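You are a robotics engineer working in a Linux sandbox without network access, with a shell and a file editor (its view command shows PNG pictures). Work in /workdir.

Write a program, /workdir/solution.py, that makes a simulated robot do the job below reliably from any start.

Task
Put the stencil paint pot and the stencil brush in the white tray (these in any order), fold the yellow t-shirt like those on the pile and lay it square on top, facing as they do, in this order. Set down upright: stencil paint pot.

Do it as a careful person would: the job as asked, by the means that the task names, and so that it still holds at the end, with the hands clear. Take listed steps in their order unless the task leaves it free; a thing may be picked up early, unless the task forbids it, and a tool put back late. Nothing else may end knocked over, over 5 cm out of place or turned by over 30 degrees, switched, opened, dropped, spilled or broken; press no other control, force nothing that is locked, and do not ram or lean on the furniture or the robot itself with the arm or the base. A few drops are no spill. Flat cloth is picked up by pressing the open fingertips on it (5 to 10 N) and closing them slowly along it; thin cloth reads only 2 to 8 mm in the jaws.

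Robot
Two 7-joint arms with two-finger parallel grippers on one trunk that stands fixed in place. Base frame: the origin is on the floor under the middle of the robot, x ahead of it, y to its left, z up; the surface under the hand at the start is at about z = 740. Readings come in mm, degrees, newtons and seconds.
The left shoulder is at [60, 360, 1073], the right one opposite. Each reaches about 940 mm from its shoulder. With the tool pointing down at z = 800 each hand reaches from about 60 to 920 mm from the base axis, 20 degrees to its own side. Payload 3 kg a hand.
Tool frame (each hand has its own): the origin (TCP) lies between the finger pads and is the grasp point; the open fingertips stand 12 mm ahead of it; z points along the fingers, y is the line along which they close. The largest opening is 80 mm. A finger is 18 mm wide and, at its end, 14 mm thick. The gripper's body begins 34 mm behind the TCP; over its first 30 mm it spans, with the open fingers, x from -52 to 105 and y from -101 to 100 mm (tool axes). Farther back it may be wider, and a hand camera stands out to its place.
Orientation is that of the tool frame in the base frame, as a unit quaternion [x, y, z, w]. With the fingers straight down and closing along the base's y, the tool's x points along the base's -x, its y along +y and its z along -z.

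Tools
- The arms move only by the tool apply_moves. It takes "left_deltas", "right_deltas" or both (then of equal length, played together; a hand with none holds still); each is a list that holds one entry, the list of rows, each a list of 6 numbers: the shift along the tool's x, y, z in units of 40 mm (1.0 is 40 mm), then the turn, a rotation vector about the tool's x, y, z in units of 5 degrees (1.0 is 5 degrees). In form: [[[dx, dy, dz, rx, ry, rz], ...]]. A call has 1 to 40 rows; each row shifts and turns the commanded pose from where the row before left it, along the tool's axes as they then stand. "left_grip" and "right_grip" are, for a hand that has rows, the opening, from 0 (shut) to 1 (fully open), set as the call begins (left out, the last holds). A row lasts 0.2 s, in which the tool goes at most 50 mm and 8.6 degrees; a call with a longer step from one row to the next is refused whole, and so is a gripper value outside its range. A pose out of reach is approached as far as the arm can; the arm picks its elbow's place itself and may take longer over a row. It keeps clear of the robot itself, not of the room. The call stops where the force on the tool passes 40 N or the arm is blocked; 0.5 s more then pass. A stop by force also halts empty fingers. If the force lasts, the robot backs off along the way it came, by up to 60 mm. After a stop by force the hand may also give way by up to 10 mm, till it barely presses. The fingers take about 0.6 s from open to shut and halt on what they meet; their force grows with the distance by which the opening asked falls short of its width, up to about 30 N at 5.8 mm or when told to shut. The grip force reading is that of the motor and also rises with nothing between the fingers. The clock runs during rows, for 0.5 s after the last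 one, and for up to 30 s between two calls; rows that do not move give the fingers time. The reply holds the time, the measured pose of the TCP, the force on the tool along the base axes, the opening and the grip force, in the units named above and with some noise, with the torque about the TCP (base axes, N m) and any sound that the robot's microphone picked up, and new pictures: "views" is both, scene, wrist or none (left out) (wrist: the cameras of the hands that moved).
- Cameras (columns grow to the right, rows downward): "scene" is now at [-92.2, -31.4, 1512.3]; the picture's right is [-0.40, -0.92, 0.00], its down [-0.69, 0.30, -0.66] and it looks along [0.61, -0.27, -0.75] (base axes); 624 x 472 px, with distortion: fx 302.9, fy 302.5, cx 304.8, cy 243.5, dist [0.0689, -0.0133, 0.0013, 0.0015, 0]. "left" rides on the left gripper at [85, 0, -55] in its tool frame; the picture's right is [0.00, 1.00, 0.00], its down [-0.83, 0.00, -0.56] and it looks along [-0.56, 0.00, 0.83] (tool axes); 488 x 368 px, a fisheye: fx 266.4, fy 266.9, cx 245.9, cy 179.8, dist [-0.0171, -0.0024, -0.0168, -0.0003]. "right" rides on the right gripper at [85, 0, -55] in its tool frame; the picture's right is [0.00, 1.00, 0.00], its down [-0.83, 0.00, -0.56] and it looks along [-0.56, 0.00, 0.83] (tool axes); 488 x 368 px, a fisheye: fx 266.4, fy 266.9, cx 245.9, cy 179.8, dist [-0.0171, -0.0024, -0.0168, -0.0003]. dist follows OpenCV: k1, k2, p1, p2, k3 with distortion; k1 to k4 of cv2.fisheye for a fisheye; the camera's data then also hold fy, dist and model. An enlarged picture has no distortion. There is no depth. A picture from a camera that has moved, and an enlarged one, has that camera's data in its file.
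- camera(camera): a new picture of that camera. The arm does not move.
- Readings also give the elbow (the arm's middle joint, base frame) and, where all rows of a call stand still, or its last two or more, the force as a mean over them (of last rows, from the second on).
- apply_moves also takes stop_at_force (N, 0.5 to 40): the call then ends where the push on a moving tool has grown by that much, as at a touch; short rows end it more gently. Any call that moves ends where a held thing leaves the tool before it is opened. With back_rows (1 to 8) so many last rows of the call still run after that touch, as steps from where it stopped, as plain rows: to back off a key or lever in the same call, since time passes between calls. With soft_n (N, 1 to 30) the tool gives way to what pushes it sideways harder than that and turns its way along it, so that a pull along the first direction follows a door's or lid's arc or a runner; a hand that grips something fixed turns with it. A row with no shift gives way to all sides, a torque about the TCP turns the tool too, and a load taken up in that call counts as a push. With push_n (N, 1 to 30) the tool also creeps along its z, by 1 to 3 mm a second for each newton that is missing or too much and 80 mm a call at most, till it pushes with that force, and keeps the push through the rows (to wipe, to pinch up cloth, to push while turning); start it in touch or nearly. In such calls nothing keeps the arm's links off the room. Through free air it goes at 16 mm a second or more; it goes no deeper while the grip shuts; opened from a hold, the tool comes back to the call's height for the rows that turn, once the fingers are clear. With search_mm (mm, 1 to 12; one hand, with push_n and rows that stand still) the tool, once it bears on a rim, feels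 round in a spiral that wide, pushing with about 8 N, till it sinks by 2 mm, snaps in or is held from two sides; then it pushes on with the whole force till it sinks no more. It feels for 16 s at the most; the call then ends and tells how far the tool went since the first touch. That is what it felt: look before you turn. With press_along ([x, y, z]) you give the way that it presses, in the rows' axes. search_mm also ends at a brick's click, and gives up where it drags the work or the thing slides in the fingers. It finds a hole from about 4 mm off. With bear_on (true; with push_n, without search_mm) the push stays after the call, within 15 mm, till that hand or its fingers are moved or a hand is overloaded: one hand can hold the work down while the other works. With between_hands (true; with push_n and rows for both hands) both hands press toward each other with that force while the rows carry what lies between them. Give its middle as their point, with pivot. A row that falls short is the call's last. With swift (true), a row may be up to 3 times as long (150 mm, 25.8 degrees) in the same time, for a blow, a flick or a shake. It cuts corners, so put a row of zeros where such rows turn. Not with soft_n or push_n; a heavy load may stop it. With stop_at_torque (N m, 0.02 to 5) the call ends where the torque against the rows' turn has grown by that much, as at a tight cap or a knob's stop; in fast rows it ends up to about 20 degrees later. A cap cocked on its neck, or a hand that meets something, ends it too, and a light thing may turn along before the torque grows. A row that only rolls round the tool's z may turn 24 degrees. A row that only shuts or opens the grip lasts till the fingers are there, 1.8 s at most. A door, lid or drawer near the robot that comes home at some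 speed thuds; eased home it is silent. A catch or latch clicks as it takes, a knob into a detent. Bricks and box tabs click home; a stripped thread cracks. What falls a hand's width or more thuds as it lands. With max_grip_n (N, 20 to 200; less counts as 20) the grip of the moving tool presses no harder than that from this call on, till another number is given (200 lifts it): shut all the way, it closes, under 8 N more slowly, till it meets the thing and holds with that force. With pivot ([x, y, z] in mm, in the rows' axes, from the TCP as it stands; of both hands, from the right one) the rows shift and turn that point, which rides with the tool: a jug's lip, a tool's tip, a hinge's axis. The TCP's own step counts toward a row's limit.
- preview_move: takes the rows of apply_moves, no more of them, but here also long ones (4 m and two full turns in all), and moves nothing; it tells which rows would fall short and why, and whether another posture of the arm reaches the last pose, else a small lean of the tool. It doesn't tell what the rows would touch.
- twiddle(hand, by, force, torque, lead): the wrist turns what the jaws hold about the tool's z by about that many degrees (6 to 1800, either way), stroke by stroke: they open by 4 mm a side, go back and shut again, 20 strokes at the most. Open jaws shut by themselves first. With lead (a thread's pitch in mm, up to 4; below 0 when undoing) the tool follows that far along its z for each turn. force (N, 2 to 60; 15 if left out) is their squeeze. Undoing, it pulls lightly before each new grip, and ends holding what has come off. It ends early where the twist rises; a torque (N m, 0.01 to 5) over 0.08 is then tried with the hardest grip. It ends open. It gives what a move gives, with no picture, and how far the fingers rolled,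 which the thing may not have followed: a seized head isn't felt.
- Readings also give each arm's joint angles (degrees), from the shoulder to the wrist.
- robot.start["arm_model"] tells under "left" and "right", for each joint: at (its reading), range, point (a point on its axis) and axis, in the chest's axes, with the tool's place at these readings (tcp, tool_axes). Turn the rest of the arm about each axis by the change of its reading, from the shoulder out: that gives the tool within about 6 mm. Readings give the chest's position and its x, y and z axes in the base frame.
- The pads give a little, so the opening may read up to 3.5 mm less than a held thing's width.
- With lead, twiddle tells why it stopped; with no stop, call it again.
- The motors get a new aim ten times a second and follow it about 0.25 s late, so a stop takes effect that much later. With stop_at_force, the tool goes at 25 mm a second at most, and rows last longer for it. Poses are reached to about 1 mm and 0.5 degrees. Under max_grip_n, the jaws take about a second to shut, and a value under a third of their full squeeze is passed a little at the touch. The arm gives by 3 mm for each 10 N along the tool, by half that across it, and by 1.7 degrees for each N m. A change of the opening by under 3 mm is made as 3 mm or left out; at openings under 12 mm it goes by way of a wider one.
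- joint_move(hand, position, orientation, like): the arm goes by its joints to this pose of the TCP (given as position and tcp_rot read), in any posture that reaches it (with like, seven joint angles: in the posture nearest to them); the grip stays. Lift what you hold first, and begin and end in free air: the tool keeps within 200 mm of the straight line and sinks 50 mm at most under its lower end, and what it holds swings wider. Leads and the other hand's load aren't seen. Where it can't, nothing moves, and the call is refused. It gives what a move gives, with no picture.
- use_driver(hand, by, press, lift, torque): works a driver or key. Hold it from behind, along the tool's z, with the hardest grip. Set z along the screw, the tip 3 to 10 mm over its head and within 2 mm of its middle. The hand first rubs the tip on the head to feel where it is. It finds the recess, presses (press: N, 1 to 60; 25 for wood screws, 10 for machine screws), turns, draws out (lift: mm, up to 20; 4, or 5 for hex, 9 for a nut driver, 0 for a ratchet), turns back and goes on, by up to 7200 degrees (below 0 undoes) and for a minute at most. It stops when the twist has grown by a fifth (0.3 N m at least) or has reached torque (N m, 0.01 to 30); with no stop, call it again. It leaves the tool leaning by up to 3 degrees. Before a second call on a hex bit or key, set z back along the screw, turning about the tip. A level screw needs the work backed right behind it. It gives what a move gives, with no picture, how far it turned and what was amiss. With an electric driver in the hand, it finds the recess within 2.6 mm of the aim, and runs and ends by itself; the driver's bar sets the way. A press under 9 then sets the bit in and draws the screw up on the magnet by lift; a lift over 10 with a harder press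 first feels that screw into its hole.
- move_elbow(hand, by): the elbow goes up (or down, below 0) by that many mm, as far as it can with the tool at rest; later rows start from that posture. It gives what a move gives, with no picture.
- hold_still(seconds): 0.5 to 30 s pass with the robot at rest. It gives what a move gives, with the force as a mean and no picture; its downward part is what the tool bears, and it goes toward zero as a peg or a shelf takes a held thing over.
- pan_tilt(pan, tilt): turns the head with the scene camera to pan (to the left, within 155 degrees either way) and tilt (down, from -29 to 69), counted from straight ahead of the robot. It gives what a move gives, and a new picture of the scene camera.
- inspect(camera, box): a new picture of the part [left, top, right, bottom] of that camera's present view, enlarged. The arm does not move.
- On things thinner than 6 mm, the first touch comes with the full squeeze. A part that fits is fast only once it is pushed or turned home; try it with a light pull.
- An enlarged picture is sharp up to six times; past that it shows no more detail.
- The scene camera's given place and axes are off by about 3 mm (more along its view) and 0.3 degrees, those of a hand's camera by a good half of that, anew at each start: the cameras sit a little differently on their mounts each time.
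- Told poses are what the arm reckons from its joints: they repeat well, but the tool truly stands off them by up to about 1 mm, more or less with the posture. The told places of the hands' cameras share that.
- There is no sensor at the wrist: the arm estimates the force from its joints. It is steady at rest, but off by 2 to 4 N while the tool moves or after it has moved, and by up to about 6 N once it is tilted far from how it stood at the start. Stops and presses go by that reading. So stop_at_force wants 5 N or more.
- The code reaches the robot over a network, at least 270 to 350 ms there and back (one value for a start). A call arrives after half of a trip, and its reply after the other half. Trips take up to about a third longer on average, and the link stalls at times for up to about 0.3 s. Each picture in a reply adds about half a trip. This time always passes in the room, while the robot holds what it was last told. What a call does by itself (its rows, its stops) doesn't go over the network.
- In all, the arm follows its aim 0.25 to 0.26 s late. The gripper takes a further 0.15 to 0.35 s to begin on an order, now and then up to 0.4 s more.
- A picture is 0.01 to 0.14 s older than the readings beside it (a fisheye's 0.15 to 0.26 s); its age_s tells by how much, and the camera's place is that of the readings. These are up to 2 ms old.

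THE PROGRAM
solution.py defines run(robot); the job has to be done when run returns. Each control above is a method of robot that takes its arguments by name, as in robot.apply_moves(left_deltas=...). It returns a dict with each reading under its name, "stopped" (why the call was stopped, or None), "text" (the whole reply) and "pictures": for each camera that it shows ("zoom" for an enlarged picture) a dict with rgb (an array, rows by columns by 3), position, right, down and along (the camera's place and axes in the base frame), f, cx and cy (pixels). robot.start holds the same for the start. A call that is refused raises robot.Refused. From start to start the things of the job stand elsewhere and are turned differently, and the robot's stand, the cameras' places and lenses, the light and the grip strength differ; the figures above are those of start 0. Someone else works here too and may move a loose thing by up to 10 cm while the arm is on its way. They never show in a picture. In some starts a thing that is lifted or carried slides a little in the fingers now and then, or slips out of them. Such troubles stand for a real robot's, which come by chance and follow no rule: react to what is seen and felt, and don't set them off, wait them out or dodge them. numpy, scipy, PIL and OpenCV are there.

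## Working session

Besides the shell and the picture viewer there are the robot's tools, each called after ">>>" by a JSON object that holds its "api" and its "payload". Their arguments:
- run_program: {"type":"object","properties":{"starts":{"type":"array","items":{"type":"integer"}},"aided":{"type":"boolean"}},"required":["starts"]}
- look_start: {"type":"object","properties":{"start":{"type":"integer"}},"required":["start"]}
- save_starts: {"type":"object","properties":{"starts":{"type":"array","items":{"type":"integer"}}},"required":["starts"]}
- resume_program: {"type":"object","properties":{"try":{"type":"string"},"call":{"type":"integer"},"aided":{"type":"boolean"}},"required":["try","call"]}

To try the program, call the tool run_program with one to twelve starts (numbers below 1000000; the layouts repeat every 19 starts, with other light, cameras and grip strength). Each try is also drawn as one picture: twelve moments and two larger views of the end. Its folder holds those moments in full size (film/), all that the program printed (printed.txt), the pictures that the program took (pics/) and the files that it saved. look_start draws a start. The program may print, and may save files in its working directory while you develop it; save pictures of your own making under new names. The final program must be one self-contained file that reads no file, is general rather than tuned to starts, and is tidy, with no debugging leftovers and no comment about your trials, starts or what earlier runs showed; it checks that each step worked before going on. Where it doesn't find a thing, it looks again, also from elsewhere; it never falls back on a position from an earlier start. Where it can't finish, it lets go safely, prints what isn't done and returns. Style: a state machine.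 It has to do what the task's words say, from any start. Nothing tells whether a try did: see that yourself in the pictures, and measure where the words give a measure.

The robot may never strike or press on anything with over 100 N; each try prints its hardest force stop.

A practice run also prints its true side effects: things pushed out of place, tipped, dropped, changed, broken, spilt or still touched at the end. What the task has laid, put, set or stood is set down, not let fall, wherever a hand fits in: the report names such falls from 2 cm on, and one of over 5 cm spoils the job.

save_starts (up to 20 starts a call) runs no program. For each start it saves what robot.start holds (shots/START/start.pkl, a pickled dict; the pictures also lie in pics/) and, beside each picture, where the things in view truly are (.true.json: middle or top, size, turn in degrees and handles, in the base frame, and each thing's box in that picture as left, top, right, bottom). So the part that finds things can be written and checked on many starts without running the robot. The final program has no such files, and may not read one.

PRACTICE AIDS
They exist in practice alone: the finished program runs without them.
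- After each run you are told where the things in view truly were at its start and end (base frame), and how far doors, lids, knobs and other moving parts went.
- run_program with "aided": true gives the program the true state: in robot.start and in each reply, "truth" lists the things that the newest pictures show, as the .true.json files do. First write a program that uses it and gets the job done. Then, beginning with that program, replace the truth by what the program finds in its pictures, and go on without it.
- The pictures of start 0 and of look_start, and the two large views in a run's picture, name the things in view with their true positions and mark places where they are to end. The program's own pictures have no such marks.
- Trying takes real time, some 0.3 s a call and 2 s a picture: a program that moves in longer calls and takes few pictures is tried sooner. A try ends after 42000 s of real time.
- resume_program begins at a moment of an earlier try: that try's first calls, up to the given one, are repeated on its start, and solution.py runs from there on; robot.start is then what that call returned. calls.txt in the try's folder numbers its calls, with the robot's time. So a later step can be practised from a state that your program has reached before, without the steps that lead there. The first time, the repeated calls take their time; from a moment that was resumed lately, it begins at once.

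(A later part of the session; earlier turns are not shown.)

```bash
cd /workdir/dev; cat p5_job.py
```

```text
# ---------------------------------------------------------------- the job

# Head pan and the places of the left and the right hand, from which to look over the table.
LOOKOUTS = [(-12, (540, 210), (570, -480)), (5, (440, 330), (470, -640)), (-30, (620, 0), (640, -330))]
LEFT_PARKED = pose((520, 330), 1050, -85, (0, -20))
PINCH_PUSH, SLIDE_PUSH = 7.0, 6.0
MOST_SETBACKS, MOST_VISITS = 10, 8


class Job:
    """The state machine: each state is a method that does one step, checks it and returns the next state."""

    def __init__(self, robot):
        self.arms = Arms(robot)
        self.waiting = [POT, BRUSH]
        self.to_do = ['fold the t-shirt', 'lay the t-shirt square on the pile']
        self.begin_again = self.look_around      # the state to take up after a setback
        self.holding = set()
        self.surveyed = None
        self.found = {}

    def run(self):
        state, visits, setbacks = self.look_around, {}, 0
        while state:
            visits[state] = visits.get(state, 0) + 1
            try:
                if setbacks > MOST_SETBACKS or visits[state] > MOST_VISITS:
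                    raise Trouble('too many attempts to ' + state.__name__.replace('_', ' '))
                state = state()
            except (Setback, self.arms.robot.Refused) as setback:
                print('Setback:', setback)
                self.let_go()
                state, setbacks = self.begin_again, setbacks + 1
            except Trouble as trouble:
                print('Stopping:', trouble)
                self.let_go()
                break
        left = [f'put the {item.name} in the tray' for item in self.waiting] + self.to_do
        print('Not done: ' + '; '.join(left) if left else 'Done.')

    def let_go(self):
        """Lower whatever the hands hold until it rests, open them and lift them clear."""
        arms = self.arms
        try:
            arms.stay(HANDS, 3)     # fingers that have lost their hold take a moment to shut
            holding = [h for h in self.holding if arms.gap(h) > 1]
            if holding:
                arms.move({h: raised(arms.pose(h), CLOTH_Z + 10 - arms.pose(h)[2]) for h in holding}, stop_at_force=7)
            for h in self.holding:
                arms.stay([h], grip=min(arms.gap(h) + 22, OPEN))
            self.holding = set()
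            arms.move({h: raised(arms.pose(h), max(0, TABLE + 200 - arms.pose(h)[2])) for h in HANDS})
        except (Setback, arms.robot.Refused) as setback:
            print('Could not lift the hands clear:', setback)

    # -------- looking

    @staticmethod
    def views(reply, *cameras):
        return [View(reply['pictures'][camera], on_hand=camera != 'scene') for camera in cameras]

    def survey(self, pan, left, right):
        """The views of the left hand, the head and the right hand from a lookout."""
        arms = self.arms
        if not self.surveyed or self.surveyed[0] != (pan, arms.state['t']):
            if abs(arms.state['head pan, tilt'][0] - pan) > 2:
                arms.call('pan_tilt', pan=pan, tilt=48)
            reply = arms.move(dict(left=pose(left, 1100), right=pose(right, 1100)), grip=45, views='both')
            self.surveyed = (pan, arms.state['t']), self.views(reply, 'left', 'scene', 'right')
        return self.surveyed[1]

    def search(self, name, find):
        """What a function finds in the views from the first lookout that shows it."""
        found = first_found(find(self.survey(*lookout)) for lookout in LOOKOUTS)
        if found is None:
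            raise Trouble(name + ' was not found')
        return found

    def look_down(self, hand, xy, z, yaw=None, **options):
        """The view of a hand that stands over a place, a little short of it."""
        yaw = self.arms.easiest_yaw(hand, xy) if yaw is None else yaw
        above = pose(xy - 0.2 * (z - TABLE - 100) * heading(yaw), z, yaw)
        view, = self.views(self.arms.move({hand: above}, views='wrist', **options), hand)
        self.arms.untwist(hand)
        return view

    def without_print(self, view):
        return view.without(self.shirt.moved(*PRINT_ON_SHIRT).place(rectangle((130, 130))), TABLE + 6)

    def search_item(self, item):
        self.found[item] = self.search('the ' + item.name, lambda views: first_found(
            find_item(self.without_print(view), item, self.tray, LEFT_HALF) for view in views[:2]))

    def look_at_pile(self, rough, shirt_outline):
        """The pile's frame as seen from above it, or None."""
        if rough is None:
            return None
        view = self.look_down('right', rough.origin, 1050, grip=OPEN)
        return measure_pile([view.without(shirt_outline, TABLE + 35)], rough)

    def search_pile(self, shirt_outline):
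        return self.search('the pile', lambda views: self.look_at_pile(
            spot_pile([view.without(shirt_outline, TABLE + 35) for view in views]), shirt_outline))

    def look_around(self):
        self.shirt = self.search('the t-shirt', find_shirt)
        self.table_edge = self.search("the table's edge", lambda views: find_table_edge(views[1]))
        self.tray = self.search('the tray', lambda views: first_found(find_tray(view, LEFT_HALF) for view in views[:2]))
        for item in self.waiting:
            self.search_item(item)
        return self.pick_up

    # -------- the pot and the brush

    def obstacles(self):
        return np.concatenate([tray_walls(self.tray)] + [found.obstacles() for found in self.found.values()])

    def others(self, item):
        return np.concatenate([found.obstacles() for other, found in self.found.items() if other is not item])

    def look_for_item(self):
        item = self.waiting[0]
        self.search_item(item)
        return self.pick_up

    def plan_grip(self, found):
        others = self.others(found.item)
        _, last_yaw = plan_spot(self.arms, found, self.tray, others)
        return plan_grip(self.arms, found, np.r_[tray_walls(self.tray), others], last_yaw)

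    def home_in(self, item):
        """Bring the left hand close over an item, following it until two looks agree; the grip and its room."""
        arms, found, z = self.arms, self.found[item], TABLE + 160
        grip, opening, _ = self.plan_grip(found)
        for _ in range(8):
            rise = raised(arms.pose('left'), max(0, z - arms.pose('left')[2]))
            reply = arms.move(dict(left=rise), dict(left=pose(grip, z, grip[3])), grip=opening, views='wrist')
            view = self.without_print(*self.views(reply, 'left'))
            if found.floor == TRAY_FLOOR and z == TABLE + 160:
                self.follow_tray(find_tray(view, around(self.tray.origin, 200)))
            seen = find_item(view, item, self.tray, around(found.frame.origin, 160))
            if seen is None:
                raise Setback(f'the {item.name} is no longer where it was seen')
            self.found[item] = seen
            grip, opening, room = self.plan_grip(seen)
            turn = 999 if seen.upright else 12
            if seen.upright != found.upright or not seen.frame.near(found.frame, 20, turn):
                z = TABLE + 160
            elif z < TABLE + 160 and seen.frame.near(found.frame, 5, turn):
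                arms.move(dict(left=pose(grip, z, grip[3])), grip=opening)
                return grip, room
            else:
                z = max(seen.top + 35, self.others(item)[:, 3].max() + 14)
            found = seen
        raise Setback(f'the {item.name} does not stay in place')

    def pick_up(self):
        arms, item = self.arms, self.waiting[0]
        self.begin_again = self.look_for_item
        grip, room = self.home_in(item)
        found = self.found[item]
        if room < -1 and found.floor == TRAY_FLOOR:
            return self.check_tray if found.upright else self.roll_clear
        if room < -1 and self.waiting == [POT, BRUSH]:
            self.waiting.reverse()
            return self.pick_up
        if arms.move(dict(left=grip), stop_at_force=8)['stopped']:
            raise Setback(f'the fingers met something on their way down to the {item.name}')
        self.holding = {'left'}
        arms.stay(['left'], grip=0)
        if not -10 < arms.gap('left') - 2 * item.radius < 2:
            raise Setback(f'the fingers did not close on the {item.name}')
        self.gripped, found.hold = arms.pose('left'), grip[2]
        return self.stand_up if item.must_stand and not found.upright else self.put_in_tray

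    def roll_clear(self):
        """Roll an item that lies against the tray's wall toward the middle, under the shut fingertips."""
        arms, found = self.arms, self.found[self.waiting[0]]
        way = found.frame.v * np.sign(found.frame.local(self.tray.origin)[1])
        on_top = pose(found.frame.origin + way * (4 if found.top < TRAY_RIM else -9), found.top + 12, arms.pose('left')[3])
        arms.move(dict(left=raised(on_top, 22)), grip=0)
        arms.move(dict(left=raised(on_top, -8)), step=2.5, stop_at_force=5)
        arms.move(dict(left=arms.pose('left') + np.r_[36 * way, 0, 0, 0, 0]), step=4, push_n=5)
        return self.pick_up

    def carry(self, *poses, **options):
        """Move the left hand with its item, which has to stay in the fingers."""
        reply = self.arms.move(*[dict(left=p) for p in poses], **options)
        if self.arms.gap('left') < self.waiting[0].radius or 'left the tool' in (reply['stopped'] or ''):
            raise Setback(f'the {self.waiting[0].name} slipped from the fingers')
        return reply

    def set_down(self, resting):
        """Lower the item until it touches, slowly near the pose where it should, and let go of it."""
        arms = self.arms
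        if not self.carry(raised(resting, 8), stop_at_force=6)['stopped']:
            self.carry(raised(resting, -12), step=1.5, stop_at_force=6)
        if arms.pose('left')[2] > resting[2] + 22:
            raise Setback(f'the {self.waiting[0].name} met something on its way down')
        arms.stay(['left'], grip=arms.gap('left') + 14)
        self.holding = set()

    def stand_up(self):
        """Tip a lying pot most of the way up on a free piece of table; let go, it settles on its foot."""
        arms, item = self.arms, self.waiting[0]
        places = self.gripped[:2] + np.stack(np.meshgrid(*[np.arange(-200, 201, 20)] * 2), -1).reshape(-1, 2)
        yaw = bearing(arms.outward('left', self.gripped[:2])) - 90
        room = room_for(Frame((0, 0), yaw).moved(90, 0), (260, 210), TABLE, places,
                        np.r_[tray_walls(self.tray), self.others(item)])
        merit = np.minimum(room, 20) + np.minimum(reach_margin(arms, 'left', places) - 60, 0) \
            - 0.1 * length(places - self.gripped[:2]) - 0.5 * np.maximum(places[:, 1] - 300, 0)
        place, lean = places[merit.argmax()], -62 * heading(yaw)
        self.carry(raised(self.gripped, 55), pose(place, self.gripped[2] + 55, yaw), pose(place, TABLE + 65, yaw, lean))
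        self.set_down(pose(place, TABLE + 33, yaw, lean))
        p = arms.pose('left')
        arms.move(dict(left=p - np.r_[50 * tool_axes(p)[:, 2], 0, 0, 0]), dict(left=pose(place, TABLE + 180, yaw)), step=25)
        self.found[item] = Found(item, True, Frame(place, 0), TABLE)
        return self.pick_up

    def follow_tray(self, seen):
        """Take over a new measure of the tray; what stands in it has gone along."""
        if seen is None:
            return
        old, self.tray = self.tray, Frame(seen.origin, self.tray.angle + wrap(seen.angle - self.tray.angle, 180))
        if not self.tray.near(old, 12, 8):
            for found in self.found.values():
                if found.floor == TRAY_FLOOR:
                    found.frame = self.tray.moved(*old.local(found.frame.origin), found.frame.angle - old.angle)

    def put_in_tray(self):
        arms, item = self.arms, self.waiting[0]
        held = self.found[item]
        z = self.gripped[2] - held.floor + TABLE + CARRY_HEIGHT
        lean = Frame((0, 0), self.gripped[3]).local(self.gripped[4:])       # kept, so that the item stays level
        for _ in range(3):
            spot, yaw = plan_spot(arms, held, self.tray, self.others(item))
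            start = arms.pose('left')
            by = plan_way(arms, start[:2], spot, item.radius, self.others(item))
            over = pose(spot, z, yaw, Frame((0, 0), yaw).place(lean))
            reply = self.carry(raised(start, z - start[2]), np.r_[by, z, (start[3:] + over[3:]) / 2], over,
                               step=35, views='wrist')
            seen = find_tray(*self.views(reply, 'left'), around(self.tray.origin, 240))
            if seen is None or seen.near(self.tray, 14, 8, period=90):
                break
            self.follow_tray(seen)
        self.set_down(raised(over, TRAY_FLOOR - TABLE - CARRY_HEIGHT))
        self.found[item] = Found(item, held.upright, Frame(spot, yaw), TRAY_FLOOR)
        return self.check_tray

    def check_tray(self):
        arms, item = self.arms, self.waiting[0]
        p = arms.pose('left')
        arms.move(dict(left=raised(p, TABLE + 150 - p[2])))
        view = self.without_print(self.look_down('left', self.tray.origin, TABLE + 200, grip=OPEN))
        self.follow_tray(find_tray(view, around(self.tray.origin, 200)))
        seen = find_item(view, item, self.tray, around(self.tray.origin, 130))
        if seen is None or not seen.as_wanted(self.tray):
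            raise Setback(f'the {item.name} is not in the tray as it should be')
        self.found[item] = seen
        self.waiting.pop(0)
        return self.pick_up if self.waiting else self.prepare_fold

    # -------- handling cloth

    def pinch(self, poses, opening):
        """Press the open fingertips on the cloth and close them along it, again where they come up empty."""
        arms, hands = self.arms, list(poses)
        arms.move({h: raised(poses[h], 40) for h in hands}, grip=opening)
        arms.move(poses, stop_at_force=12)
        if max(arms.pose(h)[2] - poses[h][2] for h in hands) > 12:
            raise Setback('a hand met something on its way down to the cloth')
        self.holding = set(hands)
        for attempt in range(3):
            if attempt:
                arms.move({h: raised(arms.pose(h), 6) for h in hands}, grip=opening + 8 * attempt)
            arms.stay(hands, 4 if attempt else 3, push_n=PINCH_PUSH)
            arms.stay(hands, 4, grip=0, push_n=PINCH_PUSH)
            hands = [h for h in hands if arms.gap(h) < 1]
            if not hands:
                return
        raise Setback('the fingers caught no cloth')

    def draw(self, *waypoints, **options):
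        """Move the hands with the cloth, which has to stay in the fingers."""
        while True:
            reply = self.arms.move(*waypoints, **options)
            if min(self.arms.gap(h) for h in self.holding) < 1:
                raise Setback('the cloth slipped from the fingers')
            if not reply['stopped']:
                return reply
            passed = np.argmin([sum(length(self.arms.pose(h)[:3] - p[:3]) for h, p in w.items()) for w in waypoints])
            waypoints = waypoints[min(passed + 1, len(waypoints) - 1):]

    def release(self, opening):
        self.arms.stay(sorted(self.holding), grip=opening)
        self.holding = set()

    def slide(self, poses, opening):
        """Press the open right hand on the cloth and slide it through poses."""
        arms = self.arms
        arms.move(dict(right=raised(poses[0], 100)), dict(right=poses[0]), grip=opening)
        arms.stay(['right'], 4, push_n=SLIDE_PUSH)
        sink = arms.pose('right')[2] - 0.3 * SLIDE_PUSH - poses[0][2]
        arms.move(*[dict(right=raised(p, sink)) for p in poses[1:]], step=18, push_n=SLIDE_PUSH)
        arms.move(dict(right=raised(arms.pose('right'), 80)))

    def look_along(self, frame, *way_there):
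        """The views of both hands from the two ends of the shirt."""
        over = dict(left=pose(frame(50, 0), 1020, frame.angle), right=pose(frame(390, 0), 1020, frame.angle + 180))
        views = self.views(self.arms.move(*way_there, over, views='wrist'), *HANDS)
        return [view.without(self.pile.place(rectangle(FOLDED)), PILE_TOP) for view in views]

    # -------- folding

    def prepare_fold(self):
        self.begin_again = self.prepare_fold
        self.shirt = self.search('the t-shirt, lying flat,', find_shirt)
        self.pile = self.search_pile(self.shirt.place(SHIRT))
        self.arms.move(dict(right=pose(self.shirt(200, 0), 1000)))
        return self.draw_nearer

    def draw_nearer(self):
        """Slide the flat shirt toward the robot where a hand would not reach its hold."""
        plan = plan_slide(self.arms, self.shirt, self.pile, self.tray, self.table_edge)
        if plan:
            press, way = plan
            self.slide([pose(xy, CLOTH_Z, self.shirt.angle) for xy in (press, press + way)], opening=60)
            self.shirt = self.search('the t-shirt, lying flat,', find_shirt)
        return self.fold_first_side

    def fold_first_side(self):
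        """Lift the shirt by its left fold line and lay it down on its face, with that side under the hands."""
        arms, span = self.arms, SHOULDER_HOLD - HEM_HOLD
        laid = plan_lay(arms, self.pile, self.tray, self.obstacles(), self.table_edge)

        def hold(line, z, lean=0):
            return dict(left=pose(line(-span / 2, 0), z, line.angle, lean * line.v),
                        right=pose(line(span / 2, 0), z, line.angle + 180, lean * line.v))

        start, end = self.shirt.moved(HEM_HOLD + span / 2, LIFT_LINE, 1), laid.moved(HEM_HOLD + span / 2, LAID_LINE)
        views = self.views(arms.move(hold(start, 860), grip=45, views='wrist'), *HANDS)
        plane = Map(views, self.shirt, (-60, 500), (-60, 260), TABLE + 2)
        if not lies_as(plane, SHIRT):
            raise Setback('the t-shirt is no longer where it was seen')
        self.pinch(hold(start, CLOTH_Z), 45)
        self.draw(hold(start, 770), hold(start.moved(0, 0, -4), 830), step=32)
        swing = [hold(start.moved(0, 0, -18).toward(end.moved(0, 325), share), 1135) for share in np.linspace(0, 1, 4)]
        self.draw(hold(start.moved(0, 0, -8), 900), *swing, step=32)
        lay = ((320, 1085, 0), (230, 1000, 0), (140, 905, 0), (50, 810, 4), (0, 765, 12))
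        self.draw(*[hold(end.moved(0, v), z, lean) for v, z, lean in lay], step=25)
        self.release(25)
        self.shirt, self.begin_again = laid, self.check_first_side
        arms.move(hold(end.moved(0, -15), 800, 12), hold(end, 880))
        return self.check_first_side

    def check_first_side(self):
        for shift in (50, 0, 100):
            self.seen = self.look_along(self.shirt.moved(0, shift))
            fit = Fit(self.seen, 'cloth', TABLE + 4, self.shirt, one_side_folded, (90, 90))
            if fit.agreement > 0.55:
                self.shirt = fit.frame
                self.fold_line = dict(zip(HANDS, np.clip(FOLDED[1] - fit.sizes, 85, 105)))
                self.strip = fit.frame.moved(0, FOLDED[1] / 2 - fit.sizes.mean())
                self.begin_again = self.check_second_side
                return self.fold_second_side
        raise Trouble('the first side of the t-shirt did not fold in')

    def side_edges(self):
        """How far the cloth reaches out on the second side, at the hold of each hand that has some to fold."""
        plane = Map(self.seen, self.shirt, (0, 440), (100, 300), TABLE + 4, cell=2.0)
        cloth = plane['cloth']
        edges = {h: 100 + plane.cell * cloth[np.abs(plane.u[:, 0] - SIDE_HOLDS[h][0]) < 7].sum(1).min() for h in HANDS}
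        return {h: edge for h, edge in edges.items() if edge > self.fold_line[h] + 40}

    def fold_second_side(self):
        """Take the other side by its hem and its sleeve and swing it over onto the back."""
        shirt, edges, opening, bite = self.shirt, self.side_edges(), 42, 28
        if not edges:
            return self.check_second_side

        def swing(angle, dz=0, dv=0):
            poses = {}
            for h, edge in edges.items():
                radius = edge - bite - self.fold_line[h] + opening / 4 - 4
                v = edge - bite + opening / 2 + radius * (np.cos(np.radians(angle)) - 1)
                z = CLOTH_Z + 0.85 * radius * np.sin(np.radians(angle)) + (10 if h == 'left' else 16) * min(1, angle / 90)
                poses[h] = pose(shirt(SIDE_HOLDS[h][0], v + dv), z + dz, shirt.angle + (0 if h == 'left' else 180),
                                12 * shirt.v * max(0, angle / 90 - 1))
            return poses

        self.arms.move(swing(0, 80), grip=opening)
        self.pinch(swing(0), opening)
        self.draw(*[swing(angle) for angle in (20, 45, 70, 95, 120, 145, 165, 180)], step=28)
        self.release(25)
        self.arms.move(swing(180, -4, -25), step=13)      # wipes the pinched crease out
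        self.arms.move(swing(180, 35, -30), swing(180, 120, -15))
        return self.check_second_side

    def check_second_side(self):
        for shift in (5, 50, -40):
            self.seen = self.look_along(self.strip.moved(0, shift))
            if self.side_edges():
                return self.fold_second_side
            fit = Fit(self.seen, 'cloth', TABLE + 7, self.strip, both_sides_folded, (185, 185, 445))
            if fit.agreement > 0.6:
                self.strip, self.strip_sizes = fit.frame, fit.sizes
                return self.fold_hem
        raise Trouble('the sides of the t-shirt did not fold to a straight strip')

    def fold_hem(self):
        """Lift the hem, see how far that draws the shirt along, and lay it on the collar's end."""
        arms, strip = self.arms, self.strip
        for h in HANDS:
            arms.untwist(h)

        def hold(u, dz, spread=HEM_SPREAD + 2, leans=(15, -5)):     # leaning apart, the wrists pass each other
            return dict(left=pose(strip(u, spread), CLOTH_Z + dz, strip.angle - 90, leans[0] * strip.u),
                        right=pose(strip(u, -spread), CLOTH_Z + dz, strip.angle + 90, leans[1] * strip.u))

        arms.move(dict(left=hold(6, 124, 110)['left'], right=hold(200, 144)['right']), hold(6, 84, 78), grip=36)
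        self.pinch(hold(6, 5, HEM_SPREAD, (0, 0)), 36)
        self.draw(hold(10, 19, leans=(4, -1)), hold(10, 59), step=28)
        reply = self.draw(hold(10, 205), hold(60, 200), hold(120, 175), step=28, views='wrist')
        collar_end = both_sides_folded(*self.strip_sizes[:2], SHIRT_LENGTH)[1:-1]
        collar_end = [(280, collar_end[0][1])] + collar_end + [(280, collar_end[-1][1])]
        strip = strip.moved(self.strip_sizes[2] - SHIRT_LENGTH - HEM_DRAG, 0)
        fit = Fit(self.views(reply, *HANDS), 'cloth', TABLE + 7, strip, lambda: collar_end)
        strip = fit.frame if fit.agreement > 0.4 else strip
        end, leans = SHIRT_LENGTH - 33, (11, -9)
        self.draw(hold(end - 95, 140), hold(end - 35, 80, leans=leans), hold(end, 24, leans=leans), step=28)
        self.release(16)
        self.shirt, self.begin_again = strip.moved(SHIRT_LENGTH - FOLDED[0] / 2, 0), self.check_fold
        arms.move(hold(end + 30, 18, leans=leans), step=15)      # wipes the pinched creases out
        arms.move(hold(end + 33, 60), dict(left=hold(end, 110)['left'], right=hold(end + 30, 190, 200)['right']))
        arms.move(dict(left=hold(end - 60, 210, 110)['left']))
        for h in HANDS:
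            arms.untwist(h)
        arms.move(dict(left=LEFT_PARKED))
        return self.check_fold

    def look_at_folded(self):
        """Measure the folded shirt on the table."""
        easiest = self.arms.easiest_yaw('right', self.shirt.origin)
        for z, turn in ((1025, 0), (1100, -60), (1100, 60)):
            view = self.look_down('right', self.shirt.origin, z, easiest + turn, grip=OPEN)
            fit = find_folded([view.without(self.pile.place(rectangle(FOLDED)), PILE_TOP)], self.shirt)
            if fit:
                self.shirt, self.size = fit.frame, fit.sizes
                return
        raise Trouble('the folded t-shirt was not found')

    def check_fold(self):
        self.look_at_folded()
        if np.abs(self.size - FOLDED).max() > 40:
            raise Trouble('the t-shirt did not fold to the size of those on the pile')
        self.to_do = self.to_do[-1:]
        outline = self.shirt.place(rectangle(self.size))
        self.pile = self.look_at_pile(self.pile, outline) or self.search_pile(outline)
        self.tow_start, self.tow_way = plan_tow(self.arms, self.shirt, self.size[0], self.pile, self.obstacles(),
                                                self.table_edge)
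        return self.line_up

    # -------- onto the pile

    def line_up(self):
        """Slide and turn the folded shirt to where its way onto the pile begins."""
        arms, now, goal = self.arms, self.shirt, self.tow_start
        if now.near(goal, 15, 5):
            return self.turn_over
        way, turn = goal.origin - now.origin, wrap(goal.angle - now.angle)
        beyond_reach = np.clip(arms.radius('right', goal.origin) - 765, 0, 50)
        lead = unit(way) * min(length(way) / 5, 25) - arms.outward('right', goal.origin) * beyond_reach
        press = Frame((0, 0), now.angle + turn / 2).local(lead)
        frames = [now.toward(goal, share) for share in np.linspace(0, 1, 2 + int(abs(turn) / 15))]
        self.slide([pose(frame.place(press), CLOTH_Z + 10, frame.angle) for frame in frames], opening=OPEN)
        self.shirt = goal
        self.look_at_folded()
        return self.line_up

    @staticmethod
    def at_edge(frame, u, z, lean=0):
        """The right hand's pose on the shirt's lower edge, which runs across the frame's u."""
        return dict(right=pose(frame(u, 0), z, frame.angle + 90, lean * frame.u))

    def turn_over(self):
        """Draw the lower edge over the collar in a low arc, which rolls the shirt face up."""
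        arms, at = self.arms, self.at_edge
        edge, end = self.shirt.moved(EDGE_INSET - self.size[0] / 2, 0), self.size[0] - EDGE_INSET + ROLL
        arms.move(at(edge, 0, 860, 6), grip=45)
        self.pinch(at(edge, 0, CLOTH_Z + 10, 6), 45)
        self.draw(at(edge, 0, 775, 6), at(edge, 15, TABLE + 85), step=25)
        self.begin_again = self.give_up_tow
        arc = ((70, 130, 0), (150, 150, -5), (250, 150, -10), (330, 132, -15), (end, 80, -15))
        reply = self.draw(*[at(edge, u, TABLE + z, lean) for u, z, lean in arc], step=25, views='wrist')
        behind = Map(self.views(reply, 'right'), edge.moved(end, 0), (-180, -160), (-60, 20), TABLE + 10)
        if behind['table'].sum() > behind['cloth'].sum():      # the collar is still tucked under
            self.draw(at(edge, end - 60, TABLE + 175, -10), at(edge, end - 30, TABLE + 150, -10),
                      at(edge, end + 10, TABLE + 80, -15), step=25)
        return self.tow

    def give_up_tow(self):
        raise Trouble('the t-shirt was lost on its way to the pile')

    def tow_height(self, frame):
        """Low, so that the shirt spreads out; near the pile high enough to lift its edge onto it."""
        low = TABLE + np.interp(self.arms.radius('right', frame.origin), [780, TOW_REACH], [35, 70])
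        to_pile = box_distance(self.pile, FOLDED, frame(-20, np.linspace(-92, 92, 7))).min()
        to_end = length(frame.origin - self.pile(TOW_END, 0))
        return min(np.interp(to_pile, [30, 140], [PILE_TOP + 65, low]),
                   PILE_TOP + np.interp(to_end, [0, 30, 120], [30, 45, 65]))

    def tow(self):
        """Draw the shirt over the table and onto the pile."""
        arms, at, end = self.arms, self.at_edge, self.tow_way[-1]
        off = arms.pose('right')[:2] - self.tow_way[0].origin
        way = [Frame(frame.origin + off * max(0, 1 - i / 12), frame.angle) for i, frame in enumerate(self.tow_way)]
        self.draw(*[at(frame, 0, self.tow_height(frame), -15) for frame in way[2:]], step=32)
        self.release(30)
        self.begin_again = self.check_pile
        arms.move(at(end, 12, PILE_TOP + 70, -10), at(end, 0, 950))
        arms.untwist('right')
        return self.check_pile

    def check_pile(self):
        view = self.look_down('right', self.pile.origin, 1050, grip=OPEN)
        if not lies_square(view, self.pile):
            raise Trouble('the t-shirt does not lie square on the pile')
        self.to_do.clear()
        return None


def run(robot):
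    Job(robot).run()
```

```bash
cd /workdir/dev; cat p2_see.py p3_find.py
```

```text
# ---------------------------------------------------------------- pictures

def convex_cover(mask):
    points = cv2.findNonZero(cv2.erode(mask.astype('u1'), np.ones((5, 5))))
    cover = np.zeros(mask.shape, 'u1')
    return (cover if points is None else cv2.fillConvexPoly(cover, cv2.convexHull(points), 1)) > 0


class View:
    """A picture sorted by colour. Colours count relative to the table's, which takes out the light."""

    def __init__(self, picture, on_hand=False):
        self.picture = picture
        self.position = np.array(picture['position'], float)
        rgb = np.log(cv2.GaussianBlur(picture['rgb'].astype('f4'), (0, 0), 0.7) + 4)
        tone = np.dstack([rgb[..., 0] - rgb[..., 1], rgb[..., 2] - rgb[..., 1], rgb[..., 1]])
        rows, columns = np.indices(tone.shape[:2])
        self.clear = np.ones(tone.shape[:2], bool)
        if on_hand:         # leave out the dark corners and the fingers
            self.clear = (np.hypot(columns - picture['cx'], rows - picture['cy']) < 0.97 * picture['f']) \
                & (rows < picture['cy'] + 0.22 * picture['f'])
        teal = self.clear & (tone[..., 0] < -0.17) & (tone[..., 1] > -0.3)
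        reference = np.median(tone[teal], 0) if teal.sum() > 300 else vec(-0.3, -0.1, np.median(rgb[..., 1]))
        red, blue, light = np.moveaxis(tone - reference, -1, 0)
        masks = dict(
            table=(red < 0.24) & (blue > -0.3) & (red - blue < 0.5) & (red < 0.14 - blue),
            yellow=(blue < -0.27) & (red > 0.2) & (red < 0.85),
            red=(red >= 0.85) | (red + 2 * np.minimum(blue, 0) > 0.58),
            wood=(red > 0.36) & (red < 0.85) & (blue < -0.12) & (red > -1.1 * blue),
            white=(red > 0.2) & (red < 0.55) & (np.abs(blue) < 0.12) & (light > -0.5))
        masks['wood'] &= convex_cover(masks['table'] & self.clear)     # the room has wood in it too
        masks['cloth'] = masks['yellow'] | masks['red']
        masks['seen'] = self.clear
        masks['light'] = light
        self.masks = {name: (mask * self.clear).astype('f4') for name, mask in masks.items()}

    def project(self, points):
        """The column and row at which points show; far outside the picture where they don't."""
        p = self.picture
        x, y, z = ((points - self.position) @ np.asarray(p[axis]) for axis in ('right', 'down', 'along'))
        k = p.get('dist', np.zeros(5))
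        if p.get('model') == 'fisheye':
            r = np.hypot(x, y) + 1e-9
            t = np.arctan2(r, z)
            scale = t * np.polyval([k[3], k[2], k[1], k[0], 1], t * t) / r
            a, b, ahead = x * scale, y * scale, t < 1.2
        else:
            x, y = x / np.maximum(z, 1), y / np.maximum(z, 1)
            r2 = x * x + y * y
            scale = np.polyval([k[4], k[1], k[0], 1], r2)
            a = x * scale + 2 * k[2] * x * y + k[3] * (r2 + 2 * x * x)
            b = y * scale + 2 * k[3] * x * y + k[2] * (r2 + 2 * y * y)
            ahead = (z > 1) & (r2 < 2.5)
        return (np.where(ahead, p['cx'] + p['f'] * a, -999), np.where(ahead, p['cy'] + p.get('fy', p['f']) * b, -999))

    def sample(self, name, points):
        """How much of a colour shows at each point, from 0 to 1."""
        column, row = self.project(points)
        return ndimage.map_coordinates(self.masks[name], [row, column], order=1)

    def without(self, outline, top):
        """This view less what shows of a thing with that outline, from the table up to its top."""
        hidden = np.zeros(self.clear.shape, 'f4')
        for z in np.linspace(TABLE, top, 12):
            pixels = np.stack(self.project(at_height(along_outline(outline)[0], z)), -1)
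            pixels = pixels[pixels[:, 0] > -999].round().astype('i4')
            if len(pixels) > 2:
                cv2.fillPoly(hidden, [pixels], 1)
        view = copy.copy(self)
        view.masks = {name: mask * (1 - cv2.dilate(hidden, np.ones((5, 5)))) for name, mask in self.masks.items()}
        return view

    def weight(self, points):
        """Near and steep views measure best."""
        d = self.position - points
        return d[..., 2] / length(d) * 400 / np.maximum(length(d), 300)


class Map:
    """What some views show of a level plane, as a grid over a frame's axes."""

    def __init__(self, views, frame, u_range, v_range, z, cell=4.0):
        self.frame, self.cell = frame, cell
        self.u, self.v = np.meshgrid(np.arange(*u_range, cell), np.arange(*v_range, cell), indexing='ij')
        self.xy = frame(self.u, self.v)
        self.views, self.points = views, at_height(self.xy, z)

    def __getitem__(self, name):
        """How much of a colour shows in each cell; the better views count more."""
        weights = [view.weight(self.points) ** 3 for view in self.views]
        total = sum(w * view.sample('seen', self.points) for w, view in zip(weights, self.views))
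        return sum(w * view.sample(name, self.points) for w, view in zip(weights, self.views)) / (total + 1e-9)

    def best_place(self, gain, outline, angles, margin=0):
        """The frame in which an outline covers the most gain, and its mean gain there.

        With a margin, gain in a band that wide round the outline counts against it.
        """
        half = int(length(np.asarray(outline, float)).max() / self.cell) + margin + 2
        padded = cv2.copyMakeBorder(gain.astype('f4'), *[half] * 4, cv2.BORDER_CONSTANT, value=0)
        best = (-np.inf, None)
        for angle in angles:
            corners = Frame((0, 0), angle - self.frame.angle).place(outline)[:, ::-1] / self.cell + half
            inside = cv2.fillPoly(np.zeros((2 * half + 1,) * 2, 'f4'), [corners.round().astype('i4')], 1)
            band = cv2.dilate(inside, np.ones((2 * margin + 1,) * 2)) - inside
            score = cv2.matchTemplate(padded, inside - band, cv2.TM_CCORR) / inside.sum()
            where = np.unravel_index(score.argmax(), score.shape)
            if score[where] > best[0]:
                best = (score[where], Frame(self.xy[where], angle))
        return best[1], best[0]


def edge_offsets(view, colour, points, normals, z, reach):
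    """How far along each normal a colour gives way to the table, and where that was seen."""
    steps = np.arange(-reach - 8, reach + 8.5)
    line = at_height(points[:, None] + steps[:, None] * normals[:, None], z)
    inner = ndimage.uniform_filter1d(view.sample(colour, line), 7, axis=1)[:, 4:-12]
    outer = ndimage.uniform_filter1d(view.sample('table', line), 7, axis=1)[:, 12:-4]
    score = inner + outer - 0.1 * np.abs(steps[8:-8]) / reach
    best = score.argmax(1)
    return steps[8:-8][best], (np.minimum(inner, outer)[np.arange(len(best)), best] > 0.55)


class Fit:
    """An outline laid onto the edges that the views show.

    shape(*sizes) gives its corners; the frame and the sizes are adjusted. `agreement` is the share
    of the outline that has an edge within 8 mm.
    """

    def __init__(self, views, colour, z, frame, shape, sizes=(), reaches=(45, 25, 12, 12)):
        x = guess = np.r_[frame.origin, frame.angle, sizes]
        counts = along_outline(shape(*sizes))[2]

        def outline(x):
            return along_outline(Frame(x[:2], x[2]).place(shape(*x[3:])), counts)[:2]

        for reach in reaches:
            points, normals = outline(x)
            found = [edge_offsets(view, colour, points, normals, z, reach) for view in views]
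            offsets = np.array([offset for offset, _ in found])
            weights = np.array([seen * view.weight(at_height(points, z)) for view, (_, seen) in zip(views, found)])

            def misfit(y):
                shift = ((outline(y)[0] - points) * normals).sum(1)
                return np.r_[((shift - offsets) * weights).ravel(), 0.05 * (y - guess)]

            x = optimize.least_squares(misfit, x, loss='cauchy', f_scale=reach / 4, max_nfev=20).x
        self.frame, self.sizes = Frame(x[:2], x[2]), x[3:]
        self.corners = shape(*self.sizes)
        self.agreement = ((weights > 0) & (np.abs(offsets) < 8)).any(0).mean()


# ---------------------------------------------------------------- finding the rigid things

LEFT_HALF = (Frame((0, 0), 0), (260, 980), (-320, 560))


def around(xy, reach):
    return Frame(xy, 0), (-reach, reach), (-reach, reach)


def first_found(results):
    return next((result for result in results if result is not None), None)


class Shape:
    """A rigid thing in one attitude: convex parts in its own frame, each in its colour or not."""

    def __init__(self, colour, parts, upright=True):
        self.colour, self.parts, self.upright = colour, parts, upright
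        self.middle = np.concatenate([points for points, _ in parts[2:] or parts]).mean(0)

    def mask(self, view, frame, floor):
        """Where its colour would show in a picture."""
        parts = [(np.c_[frame.place(p[:, :2]), p[:, 2] + floor], coloured) for p, coloured in self.parts]
        mask = np.zeros(view.clear.shape, 'u1')
        for points, coloured in sorted(parts, key=lambda part: -length(part[0].mean(0) - view.position)):
            pixels = np.stack(view.project(points), -1)
            if pixels.min() > -999:
                cv2.fillConvexPoly(mask, cv2.convexHull((16 * pixels).astype('i4')), int(coloured), shift=4)
        return mask

    def fit(self, view, starts, floor):
        """The frame in which it matches best, the match in pixels, and the match per pixel."""
        gain = 1.3 * view.masks[self.colour] - 0.3 * view.masks['seen'] - 0.7 * view.masks['table']

        def mismatch(x):
            mask = self.mask(view, Frame(x[:2], x[2]), floor)
            return -cv2.mean(gain, mask)[0] * cv2.countNonZero(mask)

        x = min((np.r_[frame.origin, frame.angle] for frame in starts), key=mismatch)
        for stride in (8, 3):
            options = dict(initial_simplex=np.r_[[x], x + stride * np.eye(3)], xatol=0.3, fatol=99)
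            x = optimize.minimize(mismatch, x, method='Nelder-Mead', options=options).x
        frame = Frame(x[:2], x[2])
        return frame, -mismatch(x), cv2.mean(gain, self.mask(view, frame, floor))[0]


class Item:
    """A round thing to put in the tray, given by its radius at some heights and where it has its colour."""

    def __init__(self, name, colour, profile, plain_part, hold, must_stand):
        self.name, self.hold, self.must_stand = name, hold, must_stand
        self.length, self.radius = profile[-1][0], max(r for _, r in profile)
        circle = heading(np.arange(0, 360, 20)).T
        rings = [at_height(r * circle, h) for h, r in profile]
        parts = [(np.r_[a, b], i != plain_part) for i, (a, b) in enumerate(zip(rings, rings[1:]))]
        self.standing = Shape(colour, parts)
        self.lying = Shape(colour, [(p[:, ::-1] + (-self.length / 2, 0, self.radius), c) for p, c in parts], False)


BRUSH = Item('stencil brush', 'wood', [(0, 13.5), (22, 12.5), (38, 11), (54, 9.5), (72, 12.5), (84, 6)],
             plain_part=1, hold=68, must_stand=False)
POT = Item('stencil paint pot', 'red', [(0, 20), (11.5, 20.5), (30.5, 20.5), (52, 21)],
           plain_part=1, hold=42, must_stand=True)
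TRAY_SHAPE = Shape('white', [(np.concatenate([at_height(along_outline(rounded(TRAY))[0], z) for z in (0, 40)]), True)])


class Found:
    """Where an item stands or lies; lying, the frame's u runs from its foot to its top."""

    def __init__(self, item, upright, frame, floor):
        self.item, self.upright, self.frame, self.floor = item, upright, frame, floor
        self.top = floor + (item.length if upright else 2 * item.radius)
        self.hold = floor + (item.hold if upright else max(item.radius + 2, 19))
        self.extent = [0.0] if upright else np.linspace(-1, 1, 5) * (item.length / 2 - 0.7 * item.radius)

    def obstacles(self):
        """Rows of x, y, radius and top that cover it."""
        return np.array([[*self.frame(u, 0), self.item.radius, self.top] for u in self.extent])

    def as_wanted(self, tray):
        return box_distance(tray, TRAY, self.frame.origin) < -12 and (self.upright or not self.item.must_stand)


def without_near_walls(view, tray):
    """The view less the walls that hide what is in the tray."""
    for side, (along, across) in enumerate((TRAY, TRAY[::-1]) * 2):
        wall = tray.moved(0, 0, 90 * side).moved(along / 2 - 2, 0)
        if wall.local(view.position[:2])[0] > 0:
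            view = view.without(wall.place(rectangle((5, across))), TRAY_RIM)
    return view


def find_item(view, item, tray, region):
    """The item at whichever patch of its colour it matches best, standing or lying; or None."""
    level = TABLE + item.length / 2
    plane = Map([view], *region, level, cell=3.0)
    patches, count = ndimage.label(plane[item.standing.colour] > 0.5)
    sizes = np.bincount(patches.ravel())[1:] * plane.cell ** 2
    fits = []
    for patch in [i + 1 for i in np.argsort(-sizes) if 150 < sizes[i] < 9000][:4]:
        ray = np.r_[plane.xy[patches == patch].mean(0), level] - view.position
        for shape, angles in ((item.standing, [0]), (item.lying, range(0, 360, 20))):
            xy = (view.position + ray * (TABLE + shape.middle[2] - view.position[2]) / ray[2])[:2]
            floor = TRAY_FLOOR if box_distance(tray, TRAY, xy) < 0 else TABLE
            starts = [Frame(xy + (dx, dy), angle).moved(-shape.middle[0], 0) for angle in angles
                      for dx, dy in ((0, 0), (7, 0), (-7, 0), (0, 7), (0, -7))]
            frame, match, quality = shape.fit(view if floor == TABLE else without_near_walls(view, tray), starts, floor)
            if quality > 0.3:
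                fits.append((match * (1.1 if shape.upright else 1), Found(item, shape.upright, frame, floor)))
    return max(fits, key=lambda fit: fit[0])[1] if fits else None


def find_tray(view, region):
    plane = Map([view], *region, TRAY_RIM - 10, cell=5.0)
    rough, _ = plane.best_place(plane['white'] - plane['table'], rectangle(TRAY), range(-90, 90, 10), margin=4)
    fits = [TRAY_SHAPE.fit(view, [rough.moved(0, 0, turn)], TABLE) for turn in (0, 90)]
    frame, _, quality = max(fits, key=lambda fit: fit[1])
    return frame if quality > 0.3 else None


def find_table_edge(view):
    """How far ahead the table begins."""
    plane = Map([view], Frame((0, 0), 0), (100, 450), (-200, 330), TABLE, cell=5.0)
    table = plane['table'] > 0.5
    return np.median(plane.u[table.argmax(0), 0][table.any(0)]) if table.any() else None


# ---------------------------------------------------------------- finding the shirts

ROOM = (Frame((0, 0), 0), (200, 1150), (-1100, 500))
PILE_EDGE_Z = PILE_TOP - 20
PRINT_ON_PILE = (-66.0, -3.0)    # the flower, from the middle of a folded shirt
PRINT_ON_SHIRT = (264.0, 0.0)    # the flower, from the hem of the flat shirt


def folded(along, across):
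    """Outline of a folded shirt about its middle, with the collar at +u."""
    a, b = along / 2, across / 2
    half = [(-a, b - 14), (14 - a, b), (a - 24, b), (a, 54), (a - 12, 0)]
    return half + mirrored(half[:-1])


def one_side_folded(at_hem, at_shoulder):
    """Outline of the shirt on its face, with the side at -v folded in."""
    return SHIRT_HALF + [(448, -54), (435, -72), (428, -at_shoulder), (0, -at_hem)]


def both_sides_folded(at_hem, at_shoulder, along):
    top = [(u + along - SHIRT_LENGTH, v) for u, v in [(428, at_shoulder / 2)] + SHIRT_HALF[-3:]]
    return [(0, at_hem / 2)] + top + mirrored(top[:-1]) + [(0, -at_hem / 2)]


def middle_of(views, colour, frame, half_size, z):
    """The middle and the area of a colour within a square."""
    plane = Map(views, frame, (-half_size, half_size), (-half_size, half_size), z, cell=2.0)
    share = plane[colour]
    return (share[..., None] * plane.xy).sum((0, 1)) / (share.sum() + 1e-9), share.sum() * plane.cell ** 2


def find_shirt(views):
    """The frame of the shirt, if it lies flat."""
    plane = Map(views, *ROOM, TABLE + 2, cell=6.0)
    rough, _ = plane.best_place(plane['cloth'] - plane['table'], SHIRT, range(-180, 180, 6))
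    fit = Fit(views, 'cloth', TABLE + 2, rough, lambda: SHIRT)
    return fit.frame if fit.agreement > 0.6 else None


def lies_as(plane, outline):
    """Whether cloth and table show on the right sides of an outline in the plane's frame."""
    contour = np.array(outline, 'f4')
    depth = np.vectorize(lambda u, v: cv2.pointPolygonTest(contour, (u, v), True))(plane.u, plane.v)
    wrong = plane['table'][depth > 8].sum() + plane['yellow'][depth < -8].sum()
    return wrong * plane.cell ** 2 < 700


def find_folded(views, expected):
    """The fit of the folded shirt on the table, near where it is expected; or None."""
    plane = Map(views, *around(expected.origin, 260), TABLE + 14)
    angles = expected.angle + np.arange(-60, 61, 4)
    rough, _ = plane.best_place(plane['cloth'] - plane['table'], folded(*FOLDED), angles, margin=2)
    fit = Fit(views, 'cloth', TABLE + 14, rough, folded, FOLDED, reaches=(25, 12, 12))
    return fit if fit.agreement > 0.55 else None


def spot_pile(views):
    """The rough place of the pile, in views from which the loose shirt is left out."""
    plane = Map(views, *ROOM, PILE_EDGE_Z, cell=8.0)
    frame, score = plane.best_place(plane['cloth'] - plane['table'], rectangle(FOLDED), range(-90, 90, 10), margin=2)
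    return frame if score > 0.3 else None


def measure_pile(views, rough):
    """The frame of the pile's top shirt, with u toward its collar; the print lies at the other end."""
    flower, area = middle_of(views, 'red', rough, 170, PILE_TOP)
    if area < 2000:
        return None
    plane = Map(views, Frame(flower, 0), (-260, 260), (-260, 260), PILE_EDGE_Z)
    gain = plane['cloth'] - plane['table']
    frames = [Frame(flower, angle).moved(*np.negative(PRINT_ON_PILE)) for angle in range(-180, 180, 6)]
    frame = max(frames, key=lambda f: gain[box_distance(f, FOLDED, plane.xy) < 0].sum())
    fit = Fit(views, 'cloth', PILE_EDGE_Z, frame, lambda: folded(*FOLDED), reaches=(25, 12, 12))
    return fit.frame if fit.agreement > 0.55 else None


def find_collar(view, frame, z):
    """Where the collar's seam shows on a folded shirt, as the place of the neck in its frame; and how clearly."""
    plane = Map([view], frame, (-10, 170), (-130, 130), z, cell=1.5)
    light, yellow = plane['light'], ndimage.minimum_filter(plane['yellow'], 3)
    darker = np.clip(cv2.medianBlur(light.astype('f4'), 5) - light, -0.03, 0.03) * yellow / 0.03
    darker = ndimage.maximum_filter(ndimage.gaussian_filter(darker, 0.7), 2)
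    v = np.linspace(-46, 46, 40)
    necks = np.stack(np.meshgrid(np.arange(60, 140, 1.5), np.arange(-70, 70, 1.5)), -1).reshape(-1, 1, 2)
    best = (-1, None)
    for turn in range(-20, 21, 5):
        for depth in (32, 38, 44):
            seam = necks + Frame((0, 0), turn)(depth * (v / 46) ** 2 - 48, v)
            cells = (seam - (plane.u[0, 0], plane.v[0, 0])) / plane.cell
            score = ndimage.map_coordinates(darker, np.moveaxis(cells, -1, 0), order=1).mean(1)
            best = max(best, (score.max(), tuple(necks[score.argmax(), 0])))
    return vec(*best[1]), best[0]


def lies_square(view, pile):
    """Whether the top shirt has its collar and its print where the pile's are, and hangs over nowhere."""
    neck, clearness = find_collar(view, pile, PILE_TOP + 10)
    flower, area = middle_of([view], 'red', pile, 170, PILE_TOP + 18)
    plane = Map([view], pile, (-220, 220), (-200, 200), PILE_TOP + 5)
    overhang = plane['cloth'][box_distance(pile, FOLDED, plane.xy) > 25].sum() * plane.cell ** 2
    return (clearness > 0.45 and np.abs(neck - (103, 0)).max() < 28 and overhang < 100
            and area > 3500 and np.abs(pile.local(flower) - (-55, 0)).max() < 25)
```

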